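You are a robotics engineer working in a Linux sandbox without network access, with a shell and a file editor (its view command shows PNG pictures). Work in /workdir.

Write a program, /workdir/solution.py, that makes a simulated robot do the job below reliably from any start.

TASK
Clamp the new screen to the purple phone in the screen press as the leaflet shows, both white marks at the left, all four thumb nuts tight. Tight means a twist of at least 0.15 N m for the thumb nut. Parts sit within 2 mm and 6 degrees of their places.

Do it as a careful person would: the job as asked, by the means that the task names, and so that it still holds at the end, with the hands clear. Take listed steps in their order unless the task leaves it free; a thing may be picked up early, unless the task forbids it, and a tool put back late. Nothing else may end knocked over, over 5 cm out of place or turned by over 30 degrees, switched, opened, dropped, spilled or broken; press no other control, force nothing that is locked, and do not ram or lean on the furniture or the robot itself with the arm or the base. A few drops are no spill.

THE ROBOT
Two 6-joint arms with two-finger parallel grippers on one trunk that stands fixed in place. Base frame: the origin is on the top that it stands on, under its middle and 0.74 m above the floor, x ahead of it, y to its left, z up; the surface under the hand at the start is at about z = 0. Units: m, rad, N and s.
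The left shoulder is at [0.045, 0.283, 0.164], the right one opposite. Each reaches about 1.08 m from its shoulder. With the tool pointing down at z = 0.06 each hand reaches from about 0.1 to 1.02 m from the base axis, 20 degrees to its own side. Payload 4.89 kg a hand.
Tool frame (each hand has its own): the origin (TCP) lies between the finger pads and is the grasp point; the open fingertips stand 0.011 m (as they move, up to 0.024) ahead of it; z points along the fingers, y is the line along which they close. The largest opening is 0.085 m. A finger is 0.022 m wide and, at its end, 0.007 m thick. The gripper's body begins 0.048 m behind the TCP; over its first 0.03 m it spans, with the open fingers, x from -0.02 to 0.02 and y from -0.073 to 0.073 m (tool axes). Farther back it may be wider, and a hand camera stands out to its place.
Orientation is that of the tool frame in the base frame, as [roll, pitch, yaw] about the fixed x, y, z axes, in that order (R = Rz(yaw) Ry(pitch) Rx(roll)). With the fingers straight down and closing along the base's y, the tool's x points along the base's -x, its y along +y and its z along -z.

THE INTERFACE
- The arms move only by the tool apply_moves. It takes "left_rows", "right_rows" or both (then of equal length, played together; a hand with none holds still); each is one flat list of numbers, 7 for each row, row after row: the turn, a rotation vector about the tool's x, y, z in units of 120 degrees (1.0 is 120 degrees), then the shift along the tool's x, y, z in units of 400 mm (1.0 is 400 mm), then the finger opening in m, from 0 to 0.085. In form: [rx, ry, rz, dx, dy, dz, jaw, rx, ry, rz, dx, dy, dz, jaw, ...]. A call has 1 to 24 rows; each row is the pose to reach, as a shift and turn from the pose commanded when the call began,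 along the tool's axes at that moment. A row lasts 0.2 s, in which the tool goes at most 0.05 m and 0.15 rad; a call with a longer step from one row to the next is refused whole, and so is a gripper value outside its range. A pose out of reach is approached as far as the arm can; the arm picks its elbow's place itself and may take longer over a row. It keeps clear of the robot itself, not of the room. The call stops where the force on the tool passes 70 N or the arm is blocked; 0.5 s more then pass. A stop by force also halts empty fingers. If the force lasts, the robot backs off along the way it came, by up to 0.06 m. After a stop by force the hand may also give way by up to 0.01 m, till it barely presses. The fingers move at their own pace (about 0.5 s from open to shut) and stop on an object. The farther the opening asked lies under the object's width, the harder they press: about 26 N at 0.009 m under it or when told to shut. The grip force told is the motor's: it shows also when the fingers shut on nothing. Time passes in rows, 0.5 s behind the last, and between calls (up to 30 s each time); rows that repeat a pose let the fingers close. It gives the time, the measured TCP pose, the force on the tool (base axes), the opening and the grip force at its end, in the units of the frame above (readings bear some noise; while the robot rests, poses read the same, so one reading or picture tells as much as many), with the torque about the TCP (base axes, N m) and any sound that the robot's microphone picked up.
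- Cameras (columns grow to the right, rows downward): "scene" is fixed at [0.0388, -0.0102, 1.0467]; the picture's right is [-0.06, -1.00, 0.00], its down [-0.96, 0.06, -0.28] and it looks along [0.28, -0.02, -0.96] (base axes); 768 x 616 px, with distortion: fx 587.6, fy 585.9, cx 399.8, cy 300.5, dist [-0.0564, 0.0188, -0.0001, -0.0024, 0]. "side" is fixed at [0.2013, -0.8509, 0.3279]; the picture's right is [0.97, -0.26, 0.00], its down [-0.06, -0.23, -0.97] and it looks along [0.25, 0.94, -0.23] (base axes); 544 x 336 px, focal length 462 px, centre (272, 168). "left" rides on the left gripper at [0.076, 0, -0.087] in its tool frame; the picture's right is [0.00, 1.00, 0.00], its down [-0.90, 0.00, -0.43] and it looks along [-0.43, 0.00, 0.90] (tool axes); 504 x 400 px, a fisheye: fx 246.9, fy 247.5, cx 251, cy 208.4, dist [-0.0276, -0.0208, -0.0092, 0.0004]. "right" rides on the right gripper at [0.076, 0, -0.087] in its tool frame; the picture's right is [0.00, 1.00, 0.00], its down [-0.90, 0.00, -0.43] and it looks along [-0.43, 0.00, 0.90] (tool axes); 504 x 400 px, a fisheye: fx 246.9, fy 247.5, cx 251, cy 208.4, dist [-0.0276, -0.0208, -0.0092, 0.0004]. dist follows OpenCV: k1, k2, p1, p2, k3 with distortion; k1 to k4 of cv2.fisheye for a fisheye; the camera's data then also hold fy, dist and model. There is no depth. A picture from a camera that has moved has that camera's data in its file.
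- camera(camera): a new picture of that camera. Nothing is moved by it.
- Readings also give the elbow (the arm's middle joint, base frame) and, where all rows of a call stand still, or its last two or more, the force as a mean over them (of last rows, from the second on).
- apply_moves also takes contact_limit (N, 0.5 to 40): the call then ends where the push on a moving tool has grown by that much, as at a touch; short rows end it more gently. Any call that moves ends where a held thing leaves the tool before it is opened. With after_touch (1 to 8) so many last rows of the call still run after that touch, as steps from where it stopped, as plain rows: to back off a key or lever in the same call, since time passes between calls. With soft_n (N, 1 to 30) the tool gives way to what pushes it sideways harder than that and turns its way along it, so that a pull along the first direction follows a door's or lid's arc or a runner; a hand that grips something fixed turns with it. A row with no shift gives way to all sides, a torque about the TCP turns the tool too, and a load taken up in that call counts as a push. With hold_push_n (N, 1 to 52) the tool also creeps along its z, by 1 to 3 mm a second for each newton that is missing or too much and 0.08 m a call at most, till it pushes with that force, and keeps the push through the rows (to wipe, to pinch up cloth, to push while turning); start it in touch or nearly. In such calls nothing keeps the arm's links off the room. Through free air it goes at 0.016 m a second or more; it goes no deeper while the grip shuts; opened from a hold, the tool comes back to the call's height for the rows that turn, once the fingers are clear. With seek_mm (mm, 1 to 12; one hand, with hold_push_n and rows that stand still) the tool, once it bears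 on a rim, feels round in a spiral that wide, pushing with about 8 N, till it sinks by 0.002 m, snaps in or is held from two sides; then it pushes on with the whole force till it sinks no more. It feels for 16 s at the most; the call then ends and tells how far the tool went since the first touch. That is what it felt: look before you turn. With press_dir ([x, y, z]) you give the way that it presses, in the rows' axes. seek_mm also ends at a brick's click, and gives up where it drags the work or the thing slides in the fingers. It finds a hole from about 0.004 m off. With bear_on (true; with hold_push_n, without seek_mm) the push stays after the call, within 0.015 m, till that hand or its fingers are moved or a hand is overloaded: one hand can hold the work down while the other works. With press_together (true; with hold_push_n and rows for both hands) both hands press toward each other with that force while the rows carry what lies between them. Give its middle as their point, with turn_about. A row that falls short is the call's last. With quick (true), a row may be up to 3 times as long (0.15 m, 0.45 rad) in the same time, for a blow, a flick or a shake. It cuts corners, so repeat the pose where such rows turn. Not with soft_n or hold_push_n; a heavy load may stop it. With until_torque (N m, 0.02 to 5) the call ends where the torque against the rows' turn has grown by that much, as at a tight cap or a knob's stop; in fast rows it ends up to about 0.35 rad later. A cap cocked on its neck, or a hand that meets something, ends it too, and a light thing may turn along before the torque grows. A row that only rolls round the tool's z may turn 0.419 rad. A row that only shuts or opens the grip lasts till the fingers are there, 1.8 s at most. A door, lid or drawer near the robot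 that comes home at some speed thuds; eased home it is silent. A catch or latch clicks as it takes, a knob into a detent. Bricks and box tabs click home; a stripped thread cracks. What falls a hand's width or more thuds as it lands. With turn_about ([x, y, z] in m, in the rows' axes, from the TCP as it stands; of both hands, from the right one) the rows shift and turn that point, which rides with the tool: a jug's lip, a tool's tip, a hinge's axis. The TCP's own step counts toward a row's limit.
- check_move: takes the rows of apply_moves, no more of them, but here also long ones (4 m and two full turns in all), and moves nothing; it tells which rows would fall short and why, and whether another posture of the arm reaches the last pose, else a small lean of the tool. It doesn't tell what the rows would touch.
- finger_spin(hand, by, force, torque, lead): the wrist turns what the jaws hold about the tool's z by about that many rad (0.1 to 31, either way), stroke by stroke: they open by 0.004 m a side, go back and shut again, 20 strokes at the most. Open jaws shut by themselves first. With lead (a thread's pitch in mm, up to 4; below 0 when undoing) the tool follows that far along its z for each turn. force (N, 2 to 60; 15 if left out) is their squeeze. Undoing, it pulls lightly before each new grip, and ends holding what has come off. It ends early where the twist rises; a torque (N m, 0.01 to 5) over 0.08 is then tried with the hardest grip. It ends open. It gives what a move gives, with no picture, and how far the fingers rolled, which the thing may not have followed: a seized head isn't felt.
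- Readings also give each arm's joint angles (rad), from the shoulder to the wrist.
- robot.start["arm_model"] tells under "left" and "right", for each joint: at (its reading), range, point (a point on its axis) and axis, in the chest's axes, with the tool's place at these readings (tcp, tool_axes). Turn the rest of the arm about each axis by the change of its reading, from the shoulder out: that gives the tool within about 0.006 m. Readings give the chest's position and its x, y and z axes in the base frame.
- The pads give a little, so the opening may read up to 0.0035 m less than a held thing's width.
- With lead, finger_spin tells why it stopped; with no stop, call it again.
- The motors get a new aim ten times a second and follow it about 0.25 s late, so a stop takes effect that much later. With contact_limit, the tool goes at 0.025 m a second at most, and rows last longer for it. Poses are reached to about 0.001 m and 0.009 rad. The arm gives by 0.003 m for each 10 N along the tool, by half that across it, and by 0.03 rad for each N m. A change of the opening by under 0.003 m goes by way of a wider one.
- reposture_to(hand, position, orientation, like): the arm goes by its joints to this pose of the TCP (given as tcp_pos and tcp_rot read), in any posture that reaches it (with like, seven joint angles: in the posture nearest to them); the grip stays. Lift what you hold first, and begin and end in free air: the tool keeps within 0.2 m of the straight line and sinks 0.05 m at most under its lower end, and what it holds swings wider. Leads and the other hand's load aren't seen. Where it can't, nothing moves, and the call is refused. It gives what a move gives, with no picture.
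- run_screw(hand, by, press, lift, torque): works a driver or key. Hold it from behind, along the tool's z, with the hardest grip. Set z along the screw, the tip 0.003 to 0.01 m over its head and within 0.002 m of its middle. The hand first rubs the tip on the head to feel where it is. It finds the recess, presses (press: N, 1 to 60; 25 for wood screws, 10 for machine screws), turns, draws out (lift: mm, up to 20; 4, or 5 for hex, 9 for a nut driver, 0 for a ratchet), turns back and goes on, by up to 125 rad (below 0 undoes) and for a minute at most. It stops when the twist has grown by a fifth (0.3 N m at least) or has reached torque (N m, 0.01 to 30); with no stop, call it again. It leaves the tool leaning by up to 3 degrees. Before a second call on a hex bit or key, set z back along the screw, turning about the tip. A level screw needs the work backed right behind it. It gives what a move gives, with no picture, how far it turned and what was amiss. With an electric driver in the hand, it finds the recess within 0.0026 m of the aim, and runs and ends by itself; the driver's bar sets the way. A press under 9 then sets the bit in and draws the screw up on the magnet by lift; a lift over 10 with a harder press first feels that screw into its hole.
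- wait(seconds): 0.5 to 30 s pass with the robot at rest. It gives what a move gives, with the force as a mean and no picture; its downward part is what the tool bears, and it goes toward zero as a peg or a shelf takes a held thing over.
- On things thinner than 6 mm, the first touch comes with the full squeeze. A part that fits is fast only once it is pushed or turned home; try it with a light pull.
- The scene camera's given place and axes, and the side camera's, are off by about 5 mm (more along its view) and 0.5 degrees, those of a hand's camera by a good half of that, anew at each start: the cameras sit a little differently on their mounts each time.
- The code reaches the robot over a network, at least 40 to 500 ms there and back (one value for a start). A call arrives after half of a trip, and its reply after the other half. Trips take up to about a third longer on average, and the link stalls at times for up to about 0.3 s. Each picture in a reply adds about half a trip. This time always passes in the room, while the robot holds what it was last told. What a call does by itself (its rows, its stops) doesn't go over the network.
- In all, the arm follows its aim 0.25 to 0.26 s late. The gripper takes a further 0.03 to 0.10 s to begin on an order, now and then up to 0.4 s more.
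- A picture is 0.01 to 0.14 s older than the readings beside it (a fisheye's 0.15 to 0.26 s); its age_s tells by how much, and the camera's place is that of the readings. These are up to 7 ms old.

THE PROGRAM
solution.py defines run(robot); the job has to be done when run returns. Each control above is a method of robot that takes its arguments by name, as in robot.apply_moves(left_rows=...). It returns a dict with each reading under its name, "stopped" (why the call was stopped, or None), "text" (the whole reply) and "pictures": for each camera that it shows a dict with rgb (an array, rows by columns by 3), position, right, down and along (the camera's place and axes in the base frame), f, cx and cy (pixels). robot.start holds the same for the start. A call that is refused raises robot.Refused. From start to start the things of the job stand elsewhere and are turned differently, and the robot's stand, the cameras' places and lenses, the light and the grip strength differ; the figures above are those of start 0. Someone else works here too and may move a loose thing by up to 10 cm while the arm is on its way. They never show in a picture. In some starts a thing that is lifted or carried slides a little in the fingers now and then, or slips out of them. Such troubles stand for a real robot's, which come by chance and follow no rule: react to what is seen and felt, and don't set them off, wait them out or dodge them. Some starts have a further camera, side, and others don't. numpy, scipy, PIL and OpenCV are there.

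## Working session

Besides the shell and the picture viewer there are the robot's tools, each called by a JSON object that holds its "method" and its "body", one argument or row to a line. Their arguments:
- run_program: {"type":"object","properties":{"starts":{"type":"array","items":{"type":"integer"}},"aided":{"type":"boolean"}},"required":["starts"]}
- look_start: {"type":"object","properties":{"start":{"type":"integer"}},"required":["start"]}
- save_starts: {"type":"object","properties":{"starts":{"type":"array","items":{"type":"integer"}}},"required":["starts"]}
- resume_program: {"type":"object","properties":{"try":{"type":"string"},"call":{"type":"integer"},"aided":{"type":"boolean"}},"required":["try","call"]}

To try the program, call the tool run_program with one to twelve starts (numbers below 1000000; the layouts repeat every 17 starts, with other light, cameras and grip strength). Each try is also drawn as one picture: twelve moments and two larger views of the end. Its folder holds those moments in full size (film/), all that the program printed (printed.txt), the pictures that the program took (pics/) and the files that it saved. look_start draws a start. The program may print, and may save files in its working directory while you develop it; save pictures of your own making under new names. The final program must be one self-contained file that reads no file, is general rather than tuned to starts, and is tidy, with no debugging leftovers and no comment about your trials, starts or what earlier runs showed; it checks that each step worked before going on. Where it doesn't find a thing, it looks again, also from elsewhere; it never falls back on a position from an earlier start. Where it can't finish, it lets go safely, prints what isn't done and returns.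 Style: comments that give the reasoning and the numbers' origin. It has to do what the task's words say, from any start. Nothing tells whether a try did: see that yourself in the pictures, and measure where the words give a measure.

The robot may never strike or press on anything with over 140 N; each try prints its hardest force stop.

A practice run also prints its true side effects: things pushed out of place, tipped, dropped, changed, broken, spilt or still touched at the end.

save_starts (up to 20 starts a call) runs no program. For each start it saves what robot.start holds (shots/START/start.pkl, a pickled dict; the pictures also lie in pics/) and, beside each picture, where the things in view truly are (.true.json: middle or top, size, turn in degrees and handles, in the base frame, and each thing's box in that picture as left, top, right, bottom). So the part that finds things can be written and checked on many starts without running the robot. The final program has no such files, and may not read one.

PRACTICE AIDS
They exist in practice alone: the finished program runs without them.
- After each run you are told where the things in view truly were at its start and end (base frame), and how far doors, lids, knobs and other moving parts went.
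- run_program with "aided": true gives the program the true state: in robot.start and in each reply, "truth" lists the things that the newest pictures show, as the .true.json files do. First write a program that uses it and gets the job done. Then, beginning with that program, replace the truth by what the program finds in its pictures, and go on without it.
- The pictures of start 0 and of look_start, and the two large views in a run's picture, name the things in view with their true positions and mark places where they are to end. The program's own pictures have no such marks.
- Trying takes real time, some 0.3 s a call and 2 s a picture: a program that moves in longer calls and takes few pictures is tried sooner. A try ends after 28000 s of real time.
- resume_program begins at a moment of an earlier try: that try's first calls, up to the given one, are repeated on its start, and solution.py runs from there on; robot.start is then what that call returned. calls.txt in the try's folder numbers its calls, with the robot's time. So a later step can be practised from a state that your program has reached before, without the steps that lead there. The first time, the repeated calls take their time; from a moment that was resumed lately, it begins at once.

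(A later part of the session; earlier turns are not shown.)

```bash
cd /workdir && cat src/22_fallen.py src/25_bench.py
```

```text
# --------------------------------------------------------------------------------------
# Finding a part that has fallen, and may lie on anything and any way up
# --------------------------------------------------------------------------------------
def likeness(view, kind):
    """Per pixel, how far it may belong to such a part. Bare metal mirrors the room, so it is
    known only by having no strong colour; a screen is black but for its glare."""
    maps = colour_maps(view.tone)
    if kind in COLOUR:
        return maps[COLOUR[kind]]
    plain = 1 - np.max([maps[name] for name in ('red', 'orange', 'yellow', 'blue')], 0)
    if kind == 'screen':
        return plain * np.maximum(ramp(-view.tone[..., 2], 0.6, 1.0), 0.4 * maps['grey'])
    return plain * (1 - maps['dark'] * (kind == 'plate'))


def silhouette_fit(kind, view, like, smooth, centres, axes, margin):
    """For trial poses (middles and axes), how well the part's colour fills its silhouette and
    changes across that, judged `margin` to either side. 1 is a perfect fit."""
    length, width, height = SIZE[kind]
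    camera, rim = view.pose, outline(kind, 16 if kind in RINGS else 28)

    def pixels(local):
        spots = view.pixels(camera.into(local @ axes.transpose(0, 2, 1) + centres[:, None]))
        whole = np.clip(np.rint(spots), 0, np.array(like.shape[::-1]) - 1).astype(int)
        return (whole[..., 1], whole[..., 0]), view.shows(spots)

    # The silhouette runs through that corner of the rim's cross-section which lies farthest
    # in the direction (out, up) that is square to the line of sight.
    section = [(0, NUT_HUB), (0, height), (width / 2 - HUB_RADIUS, 0)] if kind == 'nut' else [(0, 0), (0, height)]
    inset, level = np.subtract(section, (0, height / 2)).T
    eye = np.einsum('nij,ni->nj', axes, camera.p - centres)
    up = ((rim[:, :2] * rim[:, 2:]).sum(1) - eye[:, :2] @ rim[:, 2:].T) * np.sign(eye[:, 2:])
    out, up = [part / np.hypot(eye[:, 2:], up) for part in (np.abs(eye[:, 2:]), up)]
    k = (up[..., None] * level - out[..., None] * inset).argmax(-1)
    (inner, seen), (outer, seen_too) = [
        pixels(np.dstack([rim[:, :2] + (d * out - inset[k])[..., None] * rim[:, 2:], level[k] + d * up]))
        for d in (-margin, margin)]
    change = 1 - np.exp(-np.linalg.norm((view.tone[inner] - view.tone[outer]) * [2, 2, 1], axis=-1) / 0.3)
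    body, shown = pixels(corners(np.linspace(-0.35, 0.35, 3 if kind in RINGS else 7) * length,
                                 np.array([-0.25, 0, 0.25]) * width, [0]))
    fill = like[body] * (smooth[body] if kind == 'plate' else 1)
    if kind == 'phone':                             # its battery is darker than its ends
        light = view.tone[body][..., 2].reshape(-1, 7, 3)
        fill *= ramp(np.median(light[:, [0, -1]], (1, 2)) - light[:, 2:5].mean((1, 2)), -0.3, 0.4)[:, None]
    # What is out of sight counts as a middling fit.
    return np.where(seen & seen_too, like[inner] * change, 0.4).mean(1) * np.where(shown, fill, 0.7).mean(1)


def search(kind, views, centre, radius):
    """(fit, pose) of the distinct rough poses within `radius` of a spot that suit the views, best
    first. Random trials are bred: the best of each neighbourhood gets ever nearer offspring."""
    random = np.random.default_rng(0)
    length, width, height = SIZE[kind]
    likes = [likeness(view, kind) for view in views]
    smooth = [1 - ramp(cv2.morphologyEx(view.tone[..., 2], cv2.MORPH_GRADIENT, np.ones((7, 7))), 0.1, 0.3)
              for view in views]
    # The first trials lie where all views show the part's colour.
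    centres = random.uniform([-radius, -radius, 0.002], [radius, radius, 0.055], (150000, 3)) + centre * [1, 1, 0]
    odds = 1e-9 + np.prod([np.where(view.shows(spots), map_coordinates(cv2.blur(like, (9, 9)), spots.T[::-1], order=0), 0.3)
                           for view, like in zip(views, likes) for spots in [view.project(centres)]], 0)
    count = 12000 if kind in SLABS else 5000
    centres = centres[random.choice(len(centres), count, p=odds / odds.sum())]
    tilts = (0.2, 0.15, 0) if kind in SLABS else (1.5, 0.2, 0) if kind == 'bar' else (1.5, 1.5, 0)
    axes = (Rotation.from_rotvec(np.outer(random.uniform(0, 2 * np.pi, count), UP))
            * Rotation.from_rotvec(random.normal(0, tilts, (count, 3))))
    for margin in np.geomspace(0.008 if kind in SLABS else 0.004, 0.0012, 16):
        fits = np.mean([silhouette_fit(kind, *maps, centres, axes.as_matrix(), margin)
                        for maps in zip(views, likes, smooth)], 0)
        order = np.argsort(-fits)
        _, first = np.unique(np.floor(centres[order, :2] / (0.4 * width)), axis=0, return_index=True)
        best = order[np.sort(first)[:40]]
        found = [(fits[k], Pose(centres[k], axes[k].as_matrix())) for k in best]
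        parents = np.repeat(best, 30)
        steps = margin * random.uniform(0.1, 0.9, (len(parents), 1)) * random.normal(size=(len(parents), 6))
        steps[::30] = 0
        centres = centres[parents] + steps[:, :3]
        axes = axes[parents] * Rotation.from_rotvec(3 * steps[:, 3:] / [width, length, length])
    return [(fit, pose @ Pose([0, 0, -height / 2])) for k, (fit, pose) in enumerate(found)
            if all(pose.apart(other) > 0.5 * width for _, other in found[:k])]


def guesses(kind, rough, ground):
    """(pose, spread, steady) for the ways in which a part found at a rough pose may lie:
    propped on something, or steady on the ground on a face or on its edge."""
    _, width, height = SIZE[kind]
    centre, half = middle(kind, rough).p, Pose([0, 0, -height / 2])
    lying, standing = [Pose.flat(*centre[:2], ground + size / 2, rough.yaw) for size in (height, width)]
    if kind in RINGS:
        yield rough, (0.003, 0.003, 0.003, 0.3, 0.3, 1e-5), False
        for roll in (0, np.pi)[:1 + (kind == 'nut')]:
            yield lying @ rolled(roll) @ half, (0.003, 0.003, 0.0002, 1e-5, 1e-5, 1e-5), True
        for yaw in np.arange(8 if kind == 'nut' else 4) * np.pi / 4:
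            yield standing @ Pose.flat(0, 0, 0, yaw) @ rolled(np.pi / 2) @ half, (0.003, 0.0002, 0.003, 1e-5, 0.3, 1e-5), True
        return
    yield lying @ half, (0.004, 0.004, 0.0003, 1e-5, 1e-5, 0.05), True
    if kind in SLABS:
        yield rough, (0.004, 0.004, 0.004, 0.15, 0.1, 0.05), False
        return
    yield standing @ rolled(np.pi / 2) @ half, (0.004, 0.0005, 0.004, 1e-5, 0.05, 1e-5), True
    pitched = Pose.flat(*centre, rough.yaw) @ Pose([0, 0, 0], turn([0, -np.arcsin(rough.R[2, 0]), 0]))
    for roll in np.arange(-1, 3) * np.pi / 4:
        yield pitched @ rolled(roll) @ half, (0.004, 0.004, 0.004, 0.1, 0.05, 0.05), False


def pin_down(kind, views, rough, ground):
    """(pose, share, steady) of the guess whose edges suit all the views best. A steady one has
    fewer numbers to fit, for which it is allowed a tenth of the share."""
    model = 'plate' if kind == 'phone' else kind    # the rim alone, whichever face is up
    fits = [(*measure(views, model, guess, spread, reaches=(6, 4, 3, 2)), steady)
            for guess, spread, steady in guesses(kind, rough, ground)]
    pin_down.fits = fits
    pose, share, steady = max(fits, key=lambda fit: fit[1] + 0.1 * fit[2])
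    return pose, share, steady and share > 0.55


def marked_way(kind, views, pose):
    """A phone's or screen's pose with its white mark at -x, and the share of its print's edges
    that agree. Glare can pass for the mark by its brightness, but not by its four edges."""
    ways = [pose, pose @ HALF_TURN]
    if kind == 'phone':
        return max((measure(views, kind, way, (0.003, 0.003, 0.0003, 1e-5, 1e-5, 0.03)) for way in ways), key=lambda fit: fit[1])
    shares = [measure(views, 'screen mark', way, (0.001, 0.001) + (1e-5,) * 4, reaches=(4, 3, 2))[1] for way in ways]
    return ways[np.argmax(shares)], max(shares)


# --------------------------------------------------------------------------------------
# What is known of the bench
# --------------------------------------------------------------------------------------
class Trouble(Exception):
    """A step didn't work; the message says what was seen or felt."""


class Box:
    """A block given by its ranges of x, y and z in a frame."""

    def __init__(self, frame, xs, ys, zs):
        self.corners = frame.out(corners(xs, ys, zs))
        self.middle = Pose(self.corners.mean(0), frame.R)
        self.half = np.ptp([xs, ys, zs], axis=1) / 2
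        self.top = self.corners[:, 2].max()

    @staticmethod
    def standing(frame, size):
        return Box(frame, (-size[0] / 2, size[0] / 2), (-size[1] / 2, size[1] / 2), (0, size[2]))

    def distance(self, points):
        over = np.abs(self.middle.into(points)) - self.half
        return np.linalg.norm(np.maximum(over, 0), axis=-1) + np.minimum(over.max(-1), 0)


class Part:
    def __init__(self, kind, pose, score=0.0, grain=np.inf):
        self.kind, self.pose, self.score = kind, pose, score
        self.grain = grain                          # metres a pixel in the view that showed it

    @property
    def box(self):
        return Box.standing(self.pose, SIZE[self.kind])


class Bench:
    def __init__(self, frame, leaflet):
        self.frame = frame
        self.furniture = [Box(frame, xs, ys, (0, height)) for xs, ys, height in FURNITURE.values()]
        # An unseen leaflet is given all the room behind the mats that it might take.
        half = LEAFLET_HALF if leaflet else 0.31
        sheet = (leaflet or frame.moved([0.18, 0, 0])) @ Pose([0, 0, 0], turn([0, np.arctan2(LEAFLET_DEPTH, LEAFLET_TOP), 0]))
        self.furniture.append(Box(sheet, (0, 0.12), (-half, half), (0, np.hypot(LEAFLET_DEPTH, LEAFLET_TOP))))
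        self.mats = [Box.standing(frame.moved([0, y, 0]), SIZE['mat']) for y in (-MAT_OFFSET, MAT_OFFSET)]
        self.mats += [Box.standing(frame.moved([x, y, 0]), RISER)
                      for x in (-RISER_OFFSET, RISER_OFFSET) for y in (-MAT_OFFSET, MAT_OFFSET)]
        self.press = None
        self.loose = []                             # parts, in the base frame
        self.fitted = []                            # parts, in the press's frame

    def missing(self, kind):
        return COUNT[kind] - sum(part.kind == kind for part in self.fitted)

    def seats(self, kind):
        """The free places for a part of this kind, in the press's frame."""
        spots = STUDS if kind in RINGS else [(x, 0) for x, _ in STUDS[::2]] if kind == 'bar' else [(0, 0)]
        if kind == 'screen':                        # the recess of the phone as that lies
            spots = [self.fitted[0].pose.p[:2]]
        seats = [Pose.flat(x, y, SEAT[kind], np.pi / 2 * (kind == 'bar')) for x, y in spots]
        return [seat for seat in seats if all(part.kind != kind or part.pose.apart(seat) > 0.02 for part in self.fitted)]

    def press_boxes(self):
        if self.press is None:
            return []
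        (xo, yo), press = NEST_OUTER, self.press
        return ([Box.standing(press, SIZE['press'])]
                + [Box(press, (s * NEST_ARM_END, s * xo), (-yo, yo), (0, NEST_TOP)) for s in (1, -1)]
                + [Box.standing(press @ Pose.flat(x, y), (0.006, 0.006, STUD_TOP)) for x, y in STUDS]
                + [Part(part.kind, press @ part.pose).box for part in self.fitted])

    def low_things(self, but=None):
        return self.mats + self.press_boxes() + [part.box for part in self.loose if part is not but]

    def ground(self, point):
        """The height that a small part would lie on at this place."""
        under = [box.top for box in self.mats + self.press_boxes() if box.half[:2].min() > 0.02
                 and box.distance(np.r_[point[:2], box.middle.p[2]]) < 0]
        return max(under, default=0.0)

    def region(self, centre=None, radius=np.inf):
        """Ranges of x and y: the worktop, or its share round a centre."""
        middle = self.frame.p if centre is None else centre
        return [(max(low + origin, at - radius), min(high + origin, at + radius))
                for (low, high), origin, at in zip(WORKTOP, self.frame.p, middle)]

    def clutter_mask(self, view):
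        return view.masked([box.corners for box in self.furniture[2:] if box.distance(view.pose.p) > 0.05])

    def spot_press(self, view, centre=None, radius=np.inf, hidden=None):
        """(score, pose) of the press in this view, either way round, or None."""
        found = match(view, 'press', *self.region(centre, radius), 0.0, hidden, least=0.4)
        return found[0] if found else None

    def notice(self, view, centre=None, radius=np.inf):
        """Bring the list of loose parts up to date with a view. Where it shows the bench at
        least about as finely as earlier views did, its word counts."""
        xs, ys = self.region(centre, radius)
        if xs[0] >= xs[1] or ys[0] >= ys[1]:
            return
        hidden = self.clutter_mask(view)
        # The nest's black corners would pass for nuts, and fitted parts for loose ones.
        without_press = view.masked([box.corners for box in self.press_boxes()[1:]], hidden)
        grey = any(self.missing(kind) for kind in ('phone', 'screen', 'plate'))
        seen = []
        for kind in ['plate'] * grey + [kind for kind in ('pad', 'bar') + RINGS if self.missing(kind)]:
            for score, pose in match(view, kind, xs, ys, RISER[2] * (kind in SLABS), without_press):
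                pose = view.lowered(pose, self.ground(pose.p), SIZE[kind][2])
                name, pose = tell_slab(view, pose) if kind == 'plate' else (kind, pose)
                # Bare metal between the nest's corners looks a little like a grey slab.
                doubtful = kind == 'plate' and score < 0.72 and pose.apart(self.press) < 0.07
                if self.missing(name) and not doubtful:
                    seen.append(Part(name, pose, score, view.grain(pose.p)))
        for part in list(self.loose):
            x, y, _ = part.pose.p
            in_sight = view.shows(view.project(part.box.corners), without_press).mean() > 0.8
            renewed = any(new.pose.apart(part.pose) < 0.02 for new in seen)
            if (xs[0] < x < xs[1] and ys[0] < y < ys[1] and (in_sight or renewed)
                    and view.grain(part.pose.p) < max(1.3 * part.grain, 0.0013)):
                self.loose.remove(part)
        self.loose += [new for new in seen if all(new.pose.apart(old.pose) > 0.02 for old in self.loose)]
        # What is printed on a slab looks a little like a small part.
        slabs = [part for part in self.loose if part.kind in SLABS]
        self.loose = [part for part in self.loose if part.kind in SLABS or part.score > 0.75 or all(
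            outside(*slab.pose.into(part.pose.p)[:2], slab.kind) > 0.003 for slab in slabs)]
```

```bash
cd /workdir && cat src/30_motion.py src/35_grips.py
```

```text
# --------------------------------------------------------------------------------------
# Moving one arm
# --------------------------------------------------------------------------------------
OPEN = 0.085
CAMERA_AXIS = np.array([-0.43, 0.0, 0.9028])
CAMERA_MOUNT = Pose([0.0762, 0, -0.0867], np.array([[0, 1, 0], np.cross(CAMERA_AXIS, [0, 1, 0]), CAMERA_AXIS]).T)


class Arm:
    def __init__(self, robot, side):
        self.robot, self.side, self.link = robot, side, Linkage(side)
        self.mount, self.calibrated = CAMERA_MOUNT, False
        self.opening = OPEN                         # as last ordered
        self.load = None                            # the held part, in the tool frame
        self.load_seen = None                       # its pose there as the camera gave it
        self.read(robot.start)

    def read(self, reply):
        position, angles, force, self.gap = [
            reply[f'{self.side}_{name}'] for name in ('tcp_pos', 'tcp_rot', 'wrist_force', 'finger_gap')]
        self.tool = Pose(position, Rotation.from_euler('xyz', angles).as_matrix())
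        self.force = np.array(force)
        return reply

    @property
    def config(self):
        return self.link.config(self.tool)

    @property
    def holding(self):
        return self.gap > 0.6 * SIZE[self.load.kind][1]

    def play(self, poses, **options):
        """One row for each pose. Rows count from the measured pose, so each call also takes out
        what the joints' friction left over from the last one. Tells why it stopped, if it did."""
        rows = []
        for pose in poses:
            step = self.tool.inverse() @ pose
            rows += [*turn_of(step.R) / np.radians(120), *step.p / 0.4, self.opening]
        rows = {self.side + '_rows': [float(value) for value in rows]}
        stopped = self.read(self.robot.apply_moves(**rows, **options))['stopped']
        if self.load and not self.holding:
            raise Trouble(f'the {self.load.kind} slipped out of the fingers')
        return stopped

    def slide(self, goal, stride=0.02, **options):
        """A short way in a straight line."""
        shift, spin = goal.p - self.tool.p, turn_of(self.tool.R.T @ goal.R)
        count = int(min(24, max(np.linalg.norm(shift) / stride, np.linalg.norm(spin) / 0.1) + 1))
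        return self.play([Pose(self.tool.p + shift * s, self.tool.R @ turn(spin * s))
                          for s in np.arange(1, count + 1) / count], **options)

    def settle(self, goal, within=0.0007):
        """The joints stick, leaving up to 6 mm after a move; a few corrections leave under 1 mm."""
        for gain in (1.0, 0.8, 0.7, 0.6) + (0.8, 0.6) * 3 * (within < 0.0006):
            level = abs((self.tool.p - goal.p)[2]) < max(within, 0.001)
            if level and self.tool.apart(goal) < within and np.abs(turn_of(self.tool.R.T @ goal.R)).max() < 0.01:
                break
            self.slide(self.towards(goal, gain))

    def towards(self, goal, gain=1.0):
        """The aim for a correction. The wrist's joints move in jumps of 0.009 rad, so asking
        for less than half of that would only make them hunt."""
        miss = self.tool.inverse() @ goal
        spin = turn_of(miss.R)
        return self.tool.nudged(gain * np.r_[miss.p, spin * (np.abs(spin) > 0.006)])

    def set_jaws(self, opening):
        self.opening = opening
        self.play([self.tool] * 2)

    def rest(self):
        """Half a second at rest, which outlasts a picture's age. Gives the mean force."""
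        self.read(self.robot.wait(seconds=0.5))
        return self.force


# --------------------------------------------------------------------------------------
# Keeping clear of the room, the trunk and the other arm
# --------------------------------------------------------------------------------------
TRAVEL = 0.115                  # TCP height at which fingers and load clear the finished press
FLOOR = 0.074                   # nothing of the hand or its load dips under this on the way
# The robot refuses poses whose balls come nearer than about this to its own links, its
# other arm and its trunk. The last margin covers the furniture's uncertain place.
OWN_GAP, ARM_GAP, TRUNK_GAP, ROOM_GAP = 0.040, 0.045, 0.012, 0.008
STRIDES = np.array([0.5, 1.0, 1.0, 0.2, 0.2, 0.06])  # what a change of configuration costs


def upright(roll):
    """Waypoints: configurations with the fingers down, to pass through or to wait in."""
    return corners(np.arange(-1.75, 2.0, 0.35), (0.16, 0.26, 0.38, 0.52), (0.22, 0.34, 0.48, 0.64),
                   [0], [np.pi / 2], [roll])


def carried(opening, load=None):
    """Balls round the hand and what it holds, in the tool frame."""
    if load is None:
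        return hand_balls(opening)
    length, width, height = SIZE[load.kind]
    spots = load.pose.out(corners(np.linspace(-0.5, 0.5, 5) * (length - 0.008),
                                  np.array([-0.5, 0.5]) * (width - 0.008), [height / 2]))
    return np.vstack([hand_balls(opening), np.c_[spots, np.full(len(spots), 0.007)]])


class Planner:
    def __init__(self, bench, arms):
        self.bench, self.arms = bench, arms

    def other(self, arm):
        return self.arms[arm is self.arms[0]]

    @staticmethod
    def hand(arm):
        return carried(arm.gap if arm.load else arm.opening, arm.load)

    def body(self, arm):
        centres, radii = arm.link.balls(arm.config, self.hand(arm))
        return centres[0], radii

    def margins(self, arm, configs, hand, both=False):
        """Per configuration, the room left beyond the margins: to the robot itself and to the
        furniture. Unless `both`, the other arm is taken to be out of the way, but for its foot."""
        configs = np.atleast_2d(configs)
        allowed = np.isfinite(configs).all(1)
        configs = np.nan_to_num(configs)
        centres, radii = arm.link.balls(configs, hand)
        others, other_radii = self.body(self.other(arm))
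        count = None if both else Linkage.FOOT
        moving, outer, inner = slice(Linkage.FOOT, None), slice(Linkage.OUTER, None), slice(Linkage.INNER)
        links = slice(Linkage.INNER, -len(hand))
        own = [ball_gap(centres[:, outer], radii[outer], centres[:, inner], radii[inner]) - OWN_GAP,
               ball_gap(centres, radii, others[:count], other_radii[:count]) - ARM_GAP,
               ball_gap(centres, radii, TRUNK[:, :3], TRUNK[:, 3]) - TRUNK_GAP]
        room = [(box.distance(centres[:, moving]) - radii[moving]).min(1) - ROOM_GAP for box in self.bench.furniture]
        room.append((centres[:, links, 2] - radii[links]).min(1) - FLOOR)
        return np.min(own, 0), np.where(allowed & arm.link.in_range(configs), np.min(room, 0), -1.0)

    def slack(self, arm, configs, hand, both=False):
        return np.minimum(*self.margins(arm, configs, hand, both))

    def cost(self, arm, poses, opening, low=(), load=None):
        """How awkward it is to work at these tool poses, the first of them among the `low`
        things; infinite if it can't be done. The weights make a close shave by 5 mm count as
        much as a lean of a radian or a long way round."""
        configs = np.array([arm.link.config(pose) for pose in poses])
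        own, room = self.margins(arm, configs, carried(opening, load))
        # The robot guards against touching itself, so there a near miss is worth a last try.
        if min(room.min(), own.min() + 0.012, own[-1]) < 0:
            return np.inf
        slack, hand = min(own.min(), room.min()), hand_balls(opening)
        balls = poses[0].out(hand[:, :3])
        gap = min([(box.distance(balls) - hand[:, 3]).min() for box in low], default=1.0)
        across = (poses[0].p * arm.link.mirror)[1]              # into the other arm's half
        return (30 * max(0.025 - slack, 0) + 200 * (max(-slack, 0) + max(0.004 - gap, 0))
                + np.arccos(min(-poses[0].R[2, 2], 1)) + 3 * max(across - 0.12, 0)
                + 0.4 * np.linalg.norm((configs[-1] - arm.config) * STRIDES))

    @staticmethod
    def line(arm, start, end):
        """Configurations along a straight line, a row apart: 0.04 m and 0.13 rad at most."""
        count = 1
        while True:
            configs = np.linspace(start, end, count + 1)
            places, axes = arm.link.frames(configs)[-2:]
            turns = np.arccos(np.clip(((axes[1:] * axes[:-1]).sum((1, 2)) - 1) / 2, -1, 1))
            excess = max(np.linalg.norm(np.diff(places, axis=0), axis=1).max() / 0.04, turns.max() / 0.13)
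            if excess <= 1:
                return configs
            count = int(count * excess) + 1

    def passable(self, arm, start, end, hand, both):
        configs = self.line(arm, start, end)
        configs = np.linspace(start, end, 2 * len(configs) - 1)
        slack = self.slack(arm, configs, hand, both)
        places, axes = arm.link.frames(configs)[-2:]
        lowest = (places[:, 2:] + axes[:, 2] @ hand[:, :3].T - hand[:, 3]).min(1)
        # On its way the hand strays by some 8 mm, but a tight start or goal must be left or reached.
        return (slack.min() > min(0.012, slack[0], slack[-1]) - 0.002
                and lowest.min() > min(FLOOR, lowest[0] - 0.002))

    def route(self, arm, goal, both):
        """Configurations to pass on the way to the configuration `goal`, or None. The shortest
        way in hops between waypoints is checked, a blocked hop struck out, and so on."""
        start, hand = arm.config, self.hand(arm)
        if self.slack(arm, goal, hand, both)[0] < 0:
            return None
        if self.passable(arm, start, goal, hand, both):
            return [start, goal]
        near = corners((-0.2, 0, 0.2), (-0.07, 0, 0.07), (0, 0.08), [0], [0], [0])
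        nodes = np.vstack([start + near, goal + near, upright(start[5]), upright(goal[5])])
        nodes = np.vstack([start, goal, nodes[self.slack(arm, nodes, hand, both) > 0.015]])
        lengths = np.linalg.norm((nodes[:, None] - nodes) * STRIDES, axis=-1)
        lengths += 3 * lengths ** 2 + 0.04
        verdicts = {(0, 1): False}

        def clear(i, j):
            if (i, j) not in verdicts:
                verdicts[i, j] = self.passable(arm, nodes[i], nodes[j], hand, both)
            return verdicts[i, j]

        for _ in range(120):
            total, before = dijkstra(lengths, indices=0, return_predecessors=True)
            if np.isinf(total[1]):
                break
            path = [1]
            while path[0]:
                path.insert(0, before[path[0]])
            blocked = next((hop for hop in zip(path, path[1:]) if not clear(*hop)), None)
            if blocked is None:
                short = [0]
                while short[-1] != 1:
                    short.append(next(j for j in path[::-1] if j != short[-1] and clear(short[-1], j)))
                return nodes[short]
            lengths[blocked] = 0
        return None

    def follow(self, arm, route):
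        """Leg by leg, so that the motors' lag cuts no corner."""
        for end in route[1:]:
            while True:
                configs = self.line(arm, arm.config, end)[1:]
                poses = [arm.link.pose(config) for config in configs[:22]]     # under half a turn a call
                stopped = arm.play(poses)
                if stopped or np.linalg.norm(arm.tool.p - poses[-1].p) > 0.02:
                    raise Trouble(f'the {arm.side} arm fell short on its way ({stopped or "out of reach"})')
                if len(configs) <= 22:
                    break

    def refuges(self, arm, centres, radii):
        """Up to four waypoints well away from these balls, best first; none if the arm is so
        already. Its shoulder can't get far, so there a small gap has to do."""
        hand = self.hand(arm)
        spots = upright(arm.config[5])
        spots = np.vstack([arm.config, spots[self.slack(arm, spots, hand) > 0.02]])
        own, own_radii = arm.link.balls(spots, hand)
        inner, outer = slice(Linkage.FOOT, Linkage.INNER), slice(Linkage.INNER, None)
        near, far = np.array([[ball_gap(balls[None, some], own_radii[some], centres, radii)[0]
                               for some in (inner, outer)] for balls in own]).T
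        if near[0] > 0.065 and far[0] > 0.09:
            return []
        merit = (np.minimum(far, 0.22) + 8 * np.minimum(np.minimum(near, far), 0.07)
                 - 0.12 * np.linalg.norm((spots - spots[0]) * STRIDES, axis=1))
        return [spots[k] for k in np.argsort(-merit)[:4] if merit[k] > merit[0] + 0.01]

    def stand_aside(self, arm, centres, radii):
        """Take an arm away from these balls. False if all ways are blocked."""
        spots = self.refuges(arm, centres, radii)
        for spot in spots:
            route = self.route(arm, spot, True)
            if route is not None:
                self.follow(arm, route)
                return True
        return not spots

    def swept(self, arm, route, then=()):
        """The balls of an arm all along a route and at some further tool poses."""
        configs = [np.linspace(a, b, 4)[1:] for a, b in zip(route, route[1:])] + [arm.link.config(p) for p in then]
        centres, radii = arm.link.balls(np.vstack(configs), self.hand(arm))
        return centres.reshape(-1, 3), np.tile(radii, len(centres))

    def travel(self, arm, pose, then=()):
        """Take an arm to a tool pose, after clearing the other from its way and from the
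        poses that it will work at `then`."""
        goal, other = arm.link.config(pose), self.other(arm)
        route = self.route(arm, goal, False)
        if route is not None:
            needed = self.swept(arm, route, then)
            if not self.stand_aside(other, *needed):        # then this arm has to give way first
                self.stand_aside(arm, *self.swept(other, [other.config, self.refuges(other, *needed)[0]]))
                self.stand_aside(other, *needed)
            route = self.route(arm, goal, True)
        if route is None:
            raise Trouble(f'no clear way for the {arm.side} arm')
        self.follow(arm, route)


# --------------------------------------------------------------------------------------
# Choosing grips
# --------------------------------------------------------------------------------------
# Height of the shut fingertips over a part's underside: low enough to hold it well, high
# enough to clear what it is set on. The 2 mm screen is safe only with the tips a bit below it.
TIP_HEIGHT = {'phone': 0.0015, 'screen': -0.001, 'pad': 0.0, 'plate': 0.0015,
              'bar': 0.0025, 'buffer': 0.0025, 'nut': 0.003}
LEANS = (0.0, 0.3, -0.3, 0.55, -0.55, 0.8, -0.8)


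def opening_for(kind):
    """Wide enough to go over a part with 7 mm to spare on each side."""
    return SIZE[kind][1] + 0.014


def holds(kind, lean):
    """Tool poses, in a part's frame, that grip it across its width. A leaning finger holds by
    its lower corner. A bar is light enough to be taken off its middle."""
    headings = np.arange(16) * np.pi / 8 if kind in RINGS else (0, np.pi)
    corner = [-0.007 * np.sign(lean), 0, tip_reach(SIZE[kind][1])]
    height = TIP_HEIGHT[kind] + 0.004 * abs(np.sin(lean))
    for heading, x in itertools.product(headings, (0, 0.025, -0.025) if kind == 'bar' else [0]):
        axes = tool_axes(heading, lean)
        yield Pose([x, 0, height] - axes @ corner, axes)


def alike(kind, pose):
    """The poses in which a part is as good as in this one."""
    count = 12 if kind in RINGS else 1 if kind in ('phone', 'screen') else 2
    return [pose @ Pose.flat(0, 0, 0, 2 * np.pi * k / count) for k in range(count)]


def way_up(pose, direction):
    """Poses from this one along a direction up to the travelling height."""
    length = max(TRAVEL - pose.p[2], 0.02) / direction[2]
    return [pose.moved(direction * length * share) for share in (0, 0.3, 0.65, 1)]


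def way_out(grip):
    return way_up(grip, -grip.R[:, 2])


def all_round(pose):
    """A tool pose at other turns about its own axis, as when it spins a nut."""
    return [pose @ Pose.flat(0, 0, 0, angle) for angle in (-np.pi / 2, np.pi / 2, np.pi)]


class Chooser:
    """Picks the arm and the tool poses that leave the most room."""

    def __init__(self, bench, planner):
        self.bench, self.planner = bench, planner
        self.failed = []                            # (arm, tool pose) of grips that didn't work

    def above(self, foot, but=None):
        """The low things that fingers could meet beside a part standing at this height."""
        return [box for box in self.bench.low_things(but) if box.top > foot + 0.0025]

    def pick_cost(self, arm, part, hold, low):
        grip = part.pose @ hold
        tried = sum(other is arm and pose.apart(grip) < 0.02 and np.linalg.norm(turn_of(pose.R.T @ grip.R)) < 0.5
                    for other, pose in self.failed)
        return (self.planner.cost(arm, way_out(grip), opening_for(part.kind), low)
                + 20 * abs(hold.p[0]) * (part.kind == 'bar') + tried)

    def placing(self, arm, load, seats):
        """(cost, seat) of the best of these places for a held part."""
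        options = [(np.inf, None)]
        for seat in seats:
            low = self.above(seat.p[2])
            for pose in alike(load.kind, seat):
                way = way_up(pose @ load.pose.inverse(), UP)
                options.append((self.planner.cost(arm, way, opening_for(load.kind), low, load), pose))
        return min(options, key=lambda option: option[0])

    def picking(self, part, seats, arms, leans=LEANS):
        """(cost, arm, hold, direct) for a part. It isn't direct where that hold can't reach any
        seat, so that the part has to be set down on the way and taken anew."""
        best = (np.inf, None, None, False)
        low = self.above(part.pose.p[2], part)
        for lean, arm in itertools.product(leans, arms):
            if abs(lean) > best[0]:
                break
            options = sorted(((self.pick_cost(arm, part, hold, low), hold) for hold in holds(part.kind, lean)),
                             key=lambda option: option[0])
            for cost, hold in options[:1 if part.kind in RINGS else None]:
                if cost < best[0]:
                    spinnable = part.kind != 'nut' or lean == 0
                    onward = self.placing(arm, Part(part.kind, hold.inverse()), seats)[0] if spinnable else np.inf
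                    total = cost + min(onward, 3)
                    if total < best[0]:
                        best = (total, arm, hold, onward < 3)
        return best

    def resting_place(self, arm, seats):
        """A bare spot where the arm can set its load down and from which some arm can take it
        upright to a seat."""
        kind, here = arm.load.kind, arm.tool @ arm.load.pose
        things = self.bench.low_things() + self.bench.furniture
        xs, ys = self.bench.region()
        spots = corners(np.arange(xs[0] + 0.12, xs[1], 0.025), np.arange(*ys, 0.025), [0])
        room = np.min([box.distance(spots) for box in things], 0) - SIZE[kind][0] / 2
        spots = spots[room > 0.025]
        order = np.linalg.norm(spots - self.bench.press.p, axis=1) + 0.5 * np.linalg.norm(spots - here.p, axis=1)
        best = (np.inf, None)
        for spot in spots[np.argsort(order)[:150:3]]:
            cost, pose = self.placing(arm, arm.load, [Pose.flat(*spot, here.yaw + k) for k in
                                                     ([0] if kind in RINGS else (0, np.pi / 2, np.pi))])
            if cost < best[0]:
                onward, _, _, direct = self.picking(Part(kind, pose), seats, self.planner.arms, [0.0])
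                if direct and cost + onward < best[0]:
                    best = (cost + onward, pose)
            if best[0] < 1.5 + np.arccos(min(-arm.tool.R[2, 2], 1)):
                break
        return best[1]

    def viewpoints(self, point, distance, arms):
        """(cost, arm, tool pose) with the point that far along the tool's axis, best first."""
        options = []
        for arm, heading, lean in itertools.product(arms, np.arange(8) * np.pi / 4, (0.0, 0.35, -0.35, 0.7)):
            axes = tool_axes(heading, lean)
            pose = Pose(point - axes[:, 2] * distance / np.cos(lean), axes)
            options.append((self.planner.cost(arm, [pose], OPEN), arm, pose))
        return sorted((option for option in options if np.isfinite(option[0])), key=lambda option: option[0])
```

```bash
cd /workdir && cat src/37_sight.py
```

```text
# --------------------------------------------------------------------------------------
# Looking
# --------------------------------------------------------------------------------------
# How far a pose may differ from its guess (shifts, then turns, in the part's axes).
TILTED = (0.01, 0.01, 0.008, 0.15, 0.15, 0.2)
HELD = (0.002, 0.0002, 0.0006, 0.005, 0.015, 0.004)     # the pads fix it across its width
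SLID = (0.008, 0.0005, 0.004, 0.02, 0.2, 0.01)
SEATED = (0.002, 0.002, 0.0005, 1e-5, 1e-5, 0.005)
PRESS_AT_REST = (0.0015, 0.0015, 1e-5, 1e-5, 1e-5, 0.012)


def better_fit(view, kind, guess, snug, loose):
    """(pose, share) by the snug prior, unless the loose one fits clearly better."""
    pose, share, _ = measure(view, kind, guess, snug)
    other, other_share, _ = measure(view, kind, guess, loose, reaches=(12, 8, 5, 3, 2, 2))
    return (other, other_share) if other_share > share + 0.15 else (pose, share)


class Cameras:
    def __init__(self, robot, arms):
        self.robot, self.arms = robot, {arm.side: arm for arm in arms}
        self.names = [name for name in ('scene', 'left', 'right') if name in robot.start['pictures']]
        self.shifts = {}                            # corrections of the fixed camera's place
        self.beige = {}

    def view(self, name, picture):
        """The picture with the robot's own body masked out."""
        arm = self.arms.get(name)
        view = View(picture, arm, arm and arm.tool)
        view.given = view.given.moved(self.shifts.get(name, 0))
        balls = [TRUNK]
        for other in self.arms.values():
            centres, radii = other.link.balls(other.config, hand_balls(other.gap))
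            balls.append(np.c_[centres[0], radii][:Linkage.OUTER if other is arm else None])
        fingers = [arm.tool.out(solid) for solid in finger_solids(arm.gap)] if arm else []
        view.hidden = view.masked([ball[:3] + ball[3] * BALL_SKIN for ball in np.vstack(balls)] + fingers)
        self.beige[name] = view.balance(self.beige.get(name))
        return view

    def look(self, name):
        self.arms.get(name, self.arms['left']).rest()
        return self.view(name, self.robot.camera(camera=name)['pictures'][name])

    def find_bench(self, views):
        """The bench as placed by the mats, or None. A view may take one mat for the other, so
        the views vote; the hands' nearer cameras count most and set the fixed one right."""
        seen = [(name, score * (3 if view.arm else 1), pose) for name, view in views.items()
                for score, pose in match(view, 'mats', (0.15, 0.5), (-0.45, 0.45), 0.0, least=0.3)]
        groups = [[other for other in seen if other[2].apart(one[2]) < 0.03] for one in seen]
        group = max(groups, key=lambda group: (len(group), sum(weight for _, weight, _ in group)), default=[])
        if len(group) < 2:
            return None
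        middle = np.average([pose.p for _, _, pose in group], 0, [weight for _, weight, _ in group])
        for name, _, pose in group:
            if name not in self.arms:
                self.shifts[name] = middle - pose.p
                views[name].given = views[name].given.moved(middle - pose.p)
        return Bench(Pose(middle), find_leaflet(views.values(), Pose(middle)))


class Lookout:
    """Keeps what is known of the bench up to date, moving the hands' cameras as needed."""

    def __init__(self, cameras, chooser):
        self.cameras, self.chooser = cameras, chooser
        self.bench, self.planner = chooser.bench, chooser.planner
        self.label_known = False

    def sweep(self, near):
        """Yields ever more views of the worktop: the fixed camera's, now that the arms stand
        elsewhere, then the hands' from 0.26 m up, beginning round the point `near`."""
        yield self.cameras.look('scene'), None
        (x0, x1), (y0, y1) = self.bench.region()
        spots = corners(np.linspace(x0 + 0.15, x1 - 0.11, 3), np.linspace(y0 + 0.13, y1 - 0.13, 4), [0])
        spots = spots[np.argsort(np.linalg.norm(spots - near, axis=1))]
        for spot in [near * [1, 1, 0], *spots]:
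            # Where the hand can't stand over a spot, it does so higher up or nearer to the mats.
            stands = ((spot + share * (self.bench.frame.p - spot), height)
                      for share in (0, 0.3, 0.6) for height in (0.22, 0.32))
            options = next(filter(None, (self.chooser.viewpoints(*stand, self.planner.arms) for stand in stands)), [])
            for _, arm, pose in options[:1]:
                self.planner.travel(arm, pose)
                yield self.cameras.look(arm.side), spot

    def find_press(self, views):
        """The press's rough pose from these views, else from further ones."""
        found = [self.bench.spot_press(view, hidden=self.bench.clutter_mask(view)) for view in views]
        further = (self.bench.spot_press(view) for view, _ in self.sweep(self.bench.frame.p))
        best = max(filter(None, found), key=lambda one: one[0], default=None) or next(filter(None, further), None)
        if best is None:
            raise Trouble("the press can't be found")
        self.bench.press = best[1]

    def press_near(self, view, hidden=None):
        """The press's rough pose, if its shape shows within 0.13 m of its last place."""
        last = self.bench.press
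        found = self.bench.spot_press(view, last.p, 0.13, hidden)
        return found and Pose.flat(*found[1].p, last.yaw + wrap(found[1].yaw - last.yaw, np.pi))

    def track_press(self, view, load=None):
        """Measure the press anew. It stands loose, so where its edges aren't near their last
        place, its shape is sought farther off."""
        bench, last = self.bench, self.bench.press
        kind = 'filled press' if bench.fitted else 'press'
        covers = [Part(part.kind, last @ part.pose) for part in bench.fitted if part.kind not in SLABS]
        covers += [Part(load.kind, view.tool @ load.pose)] if load else []
        hidden = view.masked([Box.standing(part.pose, np.add(SIZE[part.kind], [0.004, 0.004, 0])).corners
                              for part in covers])
        pose, share, _ = measure(view, kind, last, PRESS_AT_REST, hidden)
        guess = self.press_near(view, hidden) if share < 0.6 else None
        if guess:
            pose, share, _ = max((pose, share, None), measure(view, kind, guess, LYING, hidden), key=lambda fit: fit[1])
        if share < 0.45:
            raise Trouble("the press doesn't show where it was")
        bench.press = pose

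    def circle(self, arm, point):
        """Yields an arm's views of a spot on the bench from up to three sides."""
        headings = []
        for _, _, pose in self.chooser.viewpoints(np.r_[point[:2], 0.02], 0.10, [arm]):
            if len(headings) < 3 and all(abs(wrap(pose.yaw - heading)) > 1.3 for heading in headings):
                headings.append(pose.yaw)
                arm.opening = OPEN
                self.planner.travel(arm, pose)
                yield self.cameras.look(arm.side)

    def calibrate(self, arm):
        """Before an arm's first work, view the press from three sides. That sets its camera
        right, and the first time it also tells on which side the press's label is."""
        if arm.calibrated:
            return
        views = []
        for view in self.circle(arm, self.bench.press.p):
            views.append(view)
            self.bench.press = self.press_near(view) or self.bench.press
        if len(views) > 1:                          # else this arm only fetches parts for the other
            press, share = calibrate(arm, views, self.bench.press, 'filled press' if self.bench.fitted else 'press')
            if share < 0.5:
                raise Trouble(f"the {arm.side} camera's views of the press don't agree")
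            contrast = 1.0 if self.label_known else sum(label_contrast(view, press) for view in views)
            if abs(contrast) < 0.05:
                raise Trouble("the press's label doesn't show")
            self.bench.press, self.label_known = press if contrast > 0 else press @ HALF_TURN, True
            for view in views:
                self.bench.notice(view, press.p, 0.17)
        arm.calibrated = True

    def candidate(self, kind, near):
        """The loose part of this kind that was seen best; searches if none is known."""
        views = self.sweep(near)
        while not any(part.kind == kind for part in self.bench.loose):
            view, spot = next(views, (None, None))
            if view is None:
                raise Trouble(f"a {kind} can't be found")
            self.bench.notice(view, spot, np.inf if spot is None else 0.26)
        return max((part for part in self.bench.loose if part.kind == kind), key=lambda part: part.score)

    def locate(self, arm, part):
        """Measure a part from close by. It may have been moved by 0.1 m since it was seen."""
        view = self.cameras.look(arm.side)
        self.bench.notice(view, part.pose.p, 0.13)
        near = [other for other in self.bench.loose if other.kind == part.kind and other.pose.apart(part.pose) < 0.18]
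        found = min(near, key=lambda other: other.pose.apart(part.pose), default=None)
        if found is None:
            raise Trouble(f'the {part.kind} is no longer where it was seen')
        if part.kind in RINGS:
            found.pose, share, _ = measure(view, part.kind, found.pose)
        else:                                       # after a fall it may lean on something
            found.pose, share = better_fit(view, part.kind, found.pose, LYING, TILTED)
        if share < 0.4 and found.pose.apart(part.pose) < 0.03:
            self.bench.loose.remove(found)
            raise Trouble(f'what looked like a {part.kind} has other edges')
        return found

    def note_load(self, arm):
        """See how the part looks in the fingers before it is lifted. This close, the camera is
        off by a millimetre, so later pictures count only by how they differ from this one."""
        pose, share = better_fit(self.cameras.look(arm.side), arm.load.kind, arm.tool @ arm.load.pose, HELD, SLID)
        arm.load_seen = arm.tool.inverse() @ pose if share > 0.4 else arm.load.pose
        if np.linalg.norm(arm.load_seen.p - arm.load.pose.p) > 0.003:   # the fingers pushed it
            arm.load.pose = arm.load_seen

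    def check_load(self, arm):
        """Measure whether the part has slid in the fingers, and the press under it."""
        view = self.cameras.look(arm.side)
        pose, share = better_fit(view, arm.load.kind, arm.tool @ arm.load_seen, HELD, SLID)
        seen = arm.tool.inverse() @ pose
        slide = arm.load_seen.inverse() @ seen
        if share > 0.4 and (np.linalg.norm(slide.p) > 0.0008 or np.linalg.norm(turn_of(slide.R)) > 0.025):
            arm.load.pose, arm.load_seen = arm.load.pose @ slide, seen
        self.track_press(view, arm.load)

    def verify(self, arm, part):
        """See that a part which was felt to go home is there now that the hand has left it."""
        view = self.cameras.look(arm.side)
        self.track_press(view)
        # A seated screen's edges can't be told from the phone's rim, but its mark can.
        model = 'screen mark' if part.kind == 'screen' else part.kind
        pose, share, _ = measure(view, model, self.bench.press @ part.pose, SEATED, reaches=(5, 3, 2, 2))
        seen = self.bench.press.inverse() @ pose
        if part.kind == 'phone' and share > 0.7 and seen.apart(part.pose) < 0.0015:
            part.pose = Pose.flat(*np.clip(seen.p[:2], -0.0005, 0.0005), SEAT['phone'])
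        return seen, share
```

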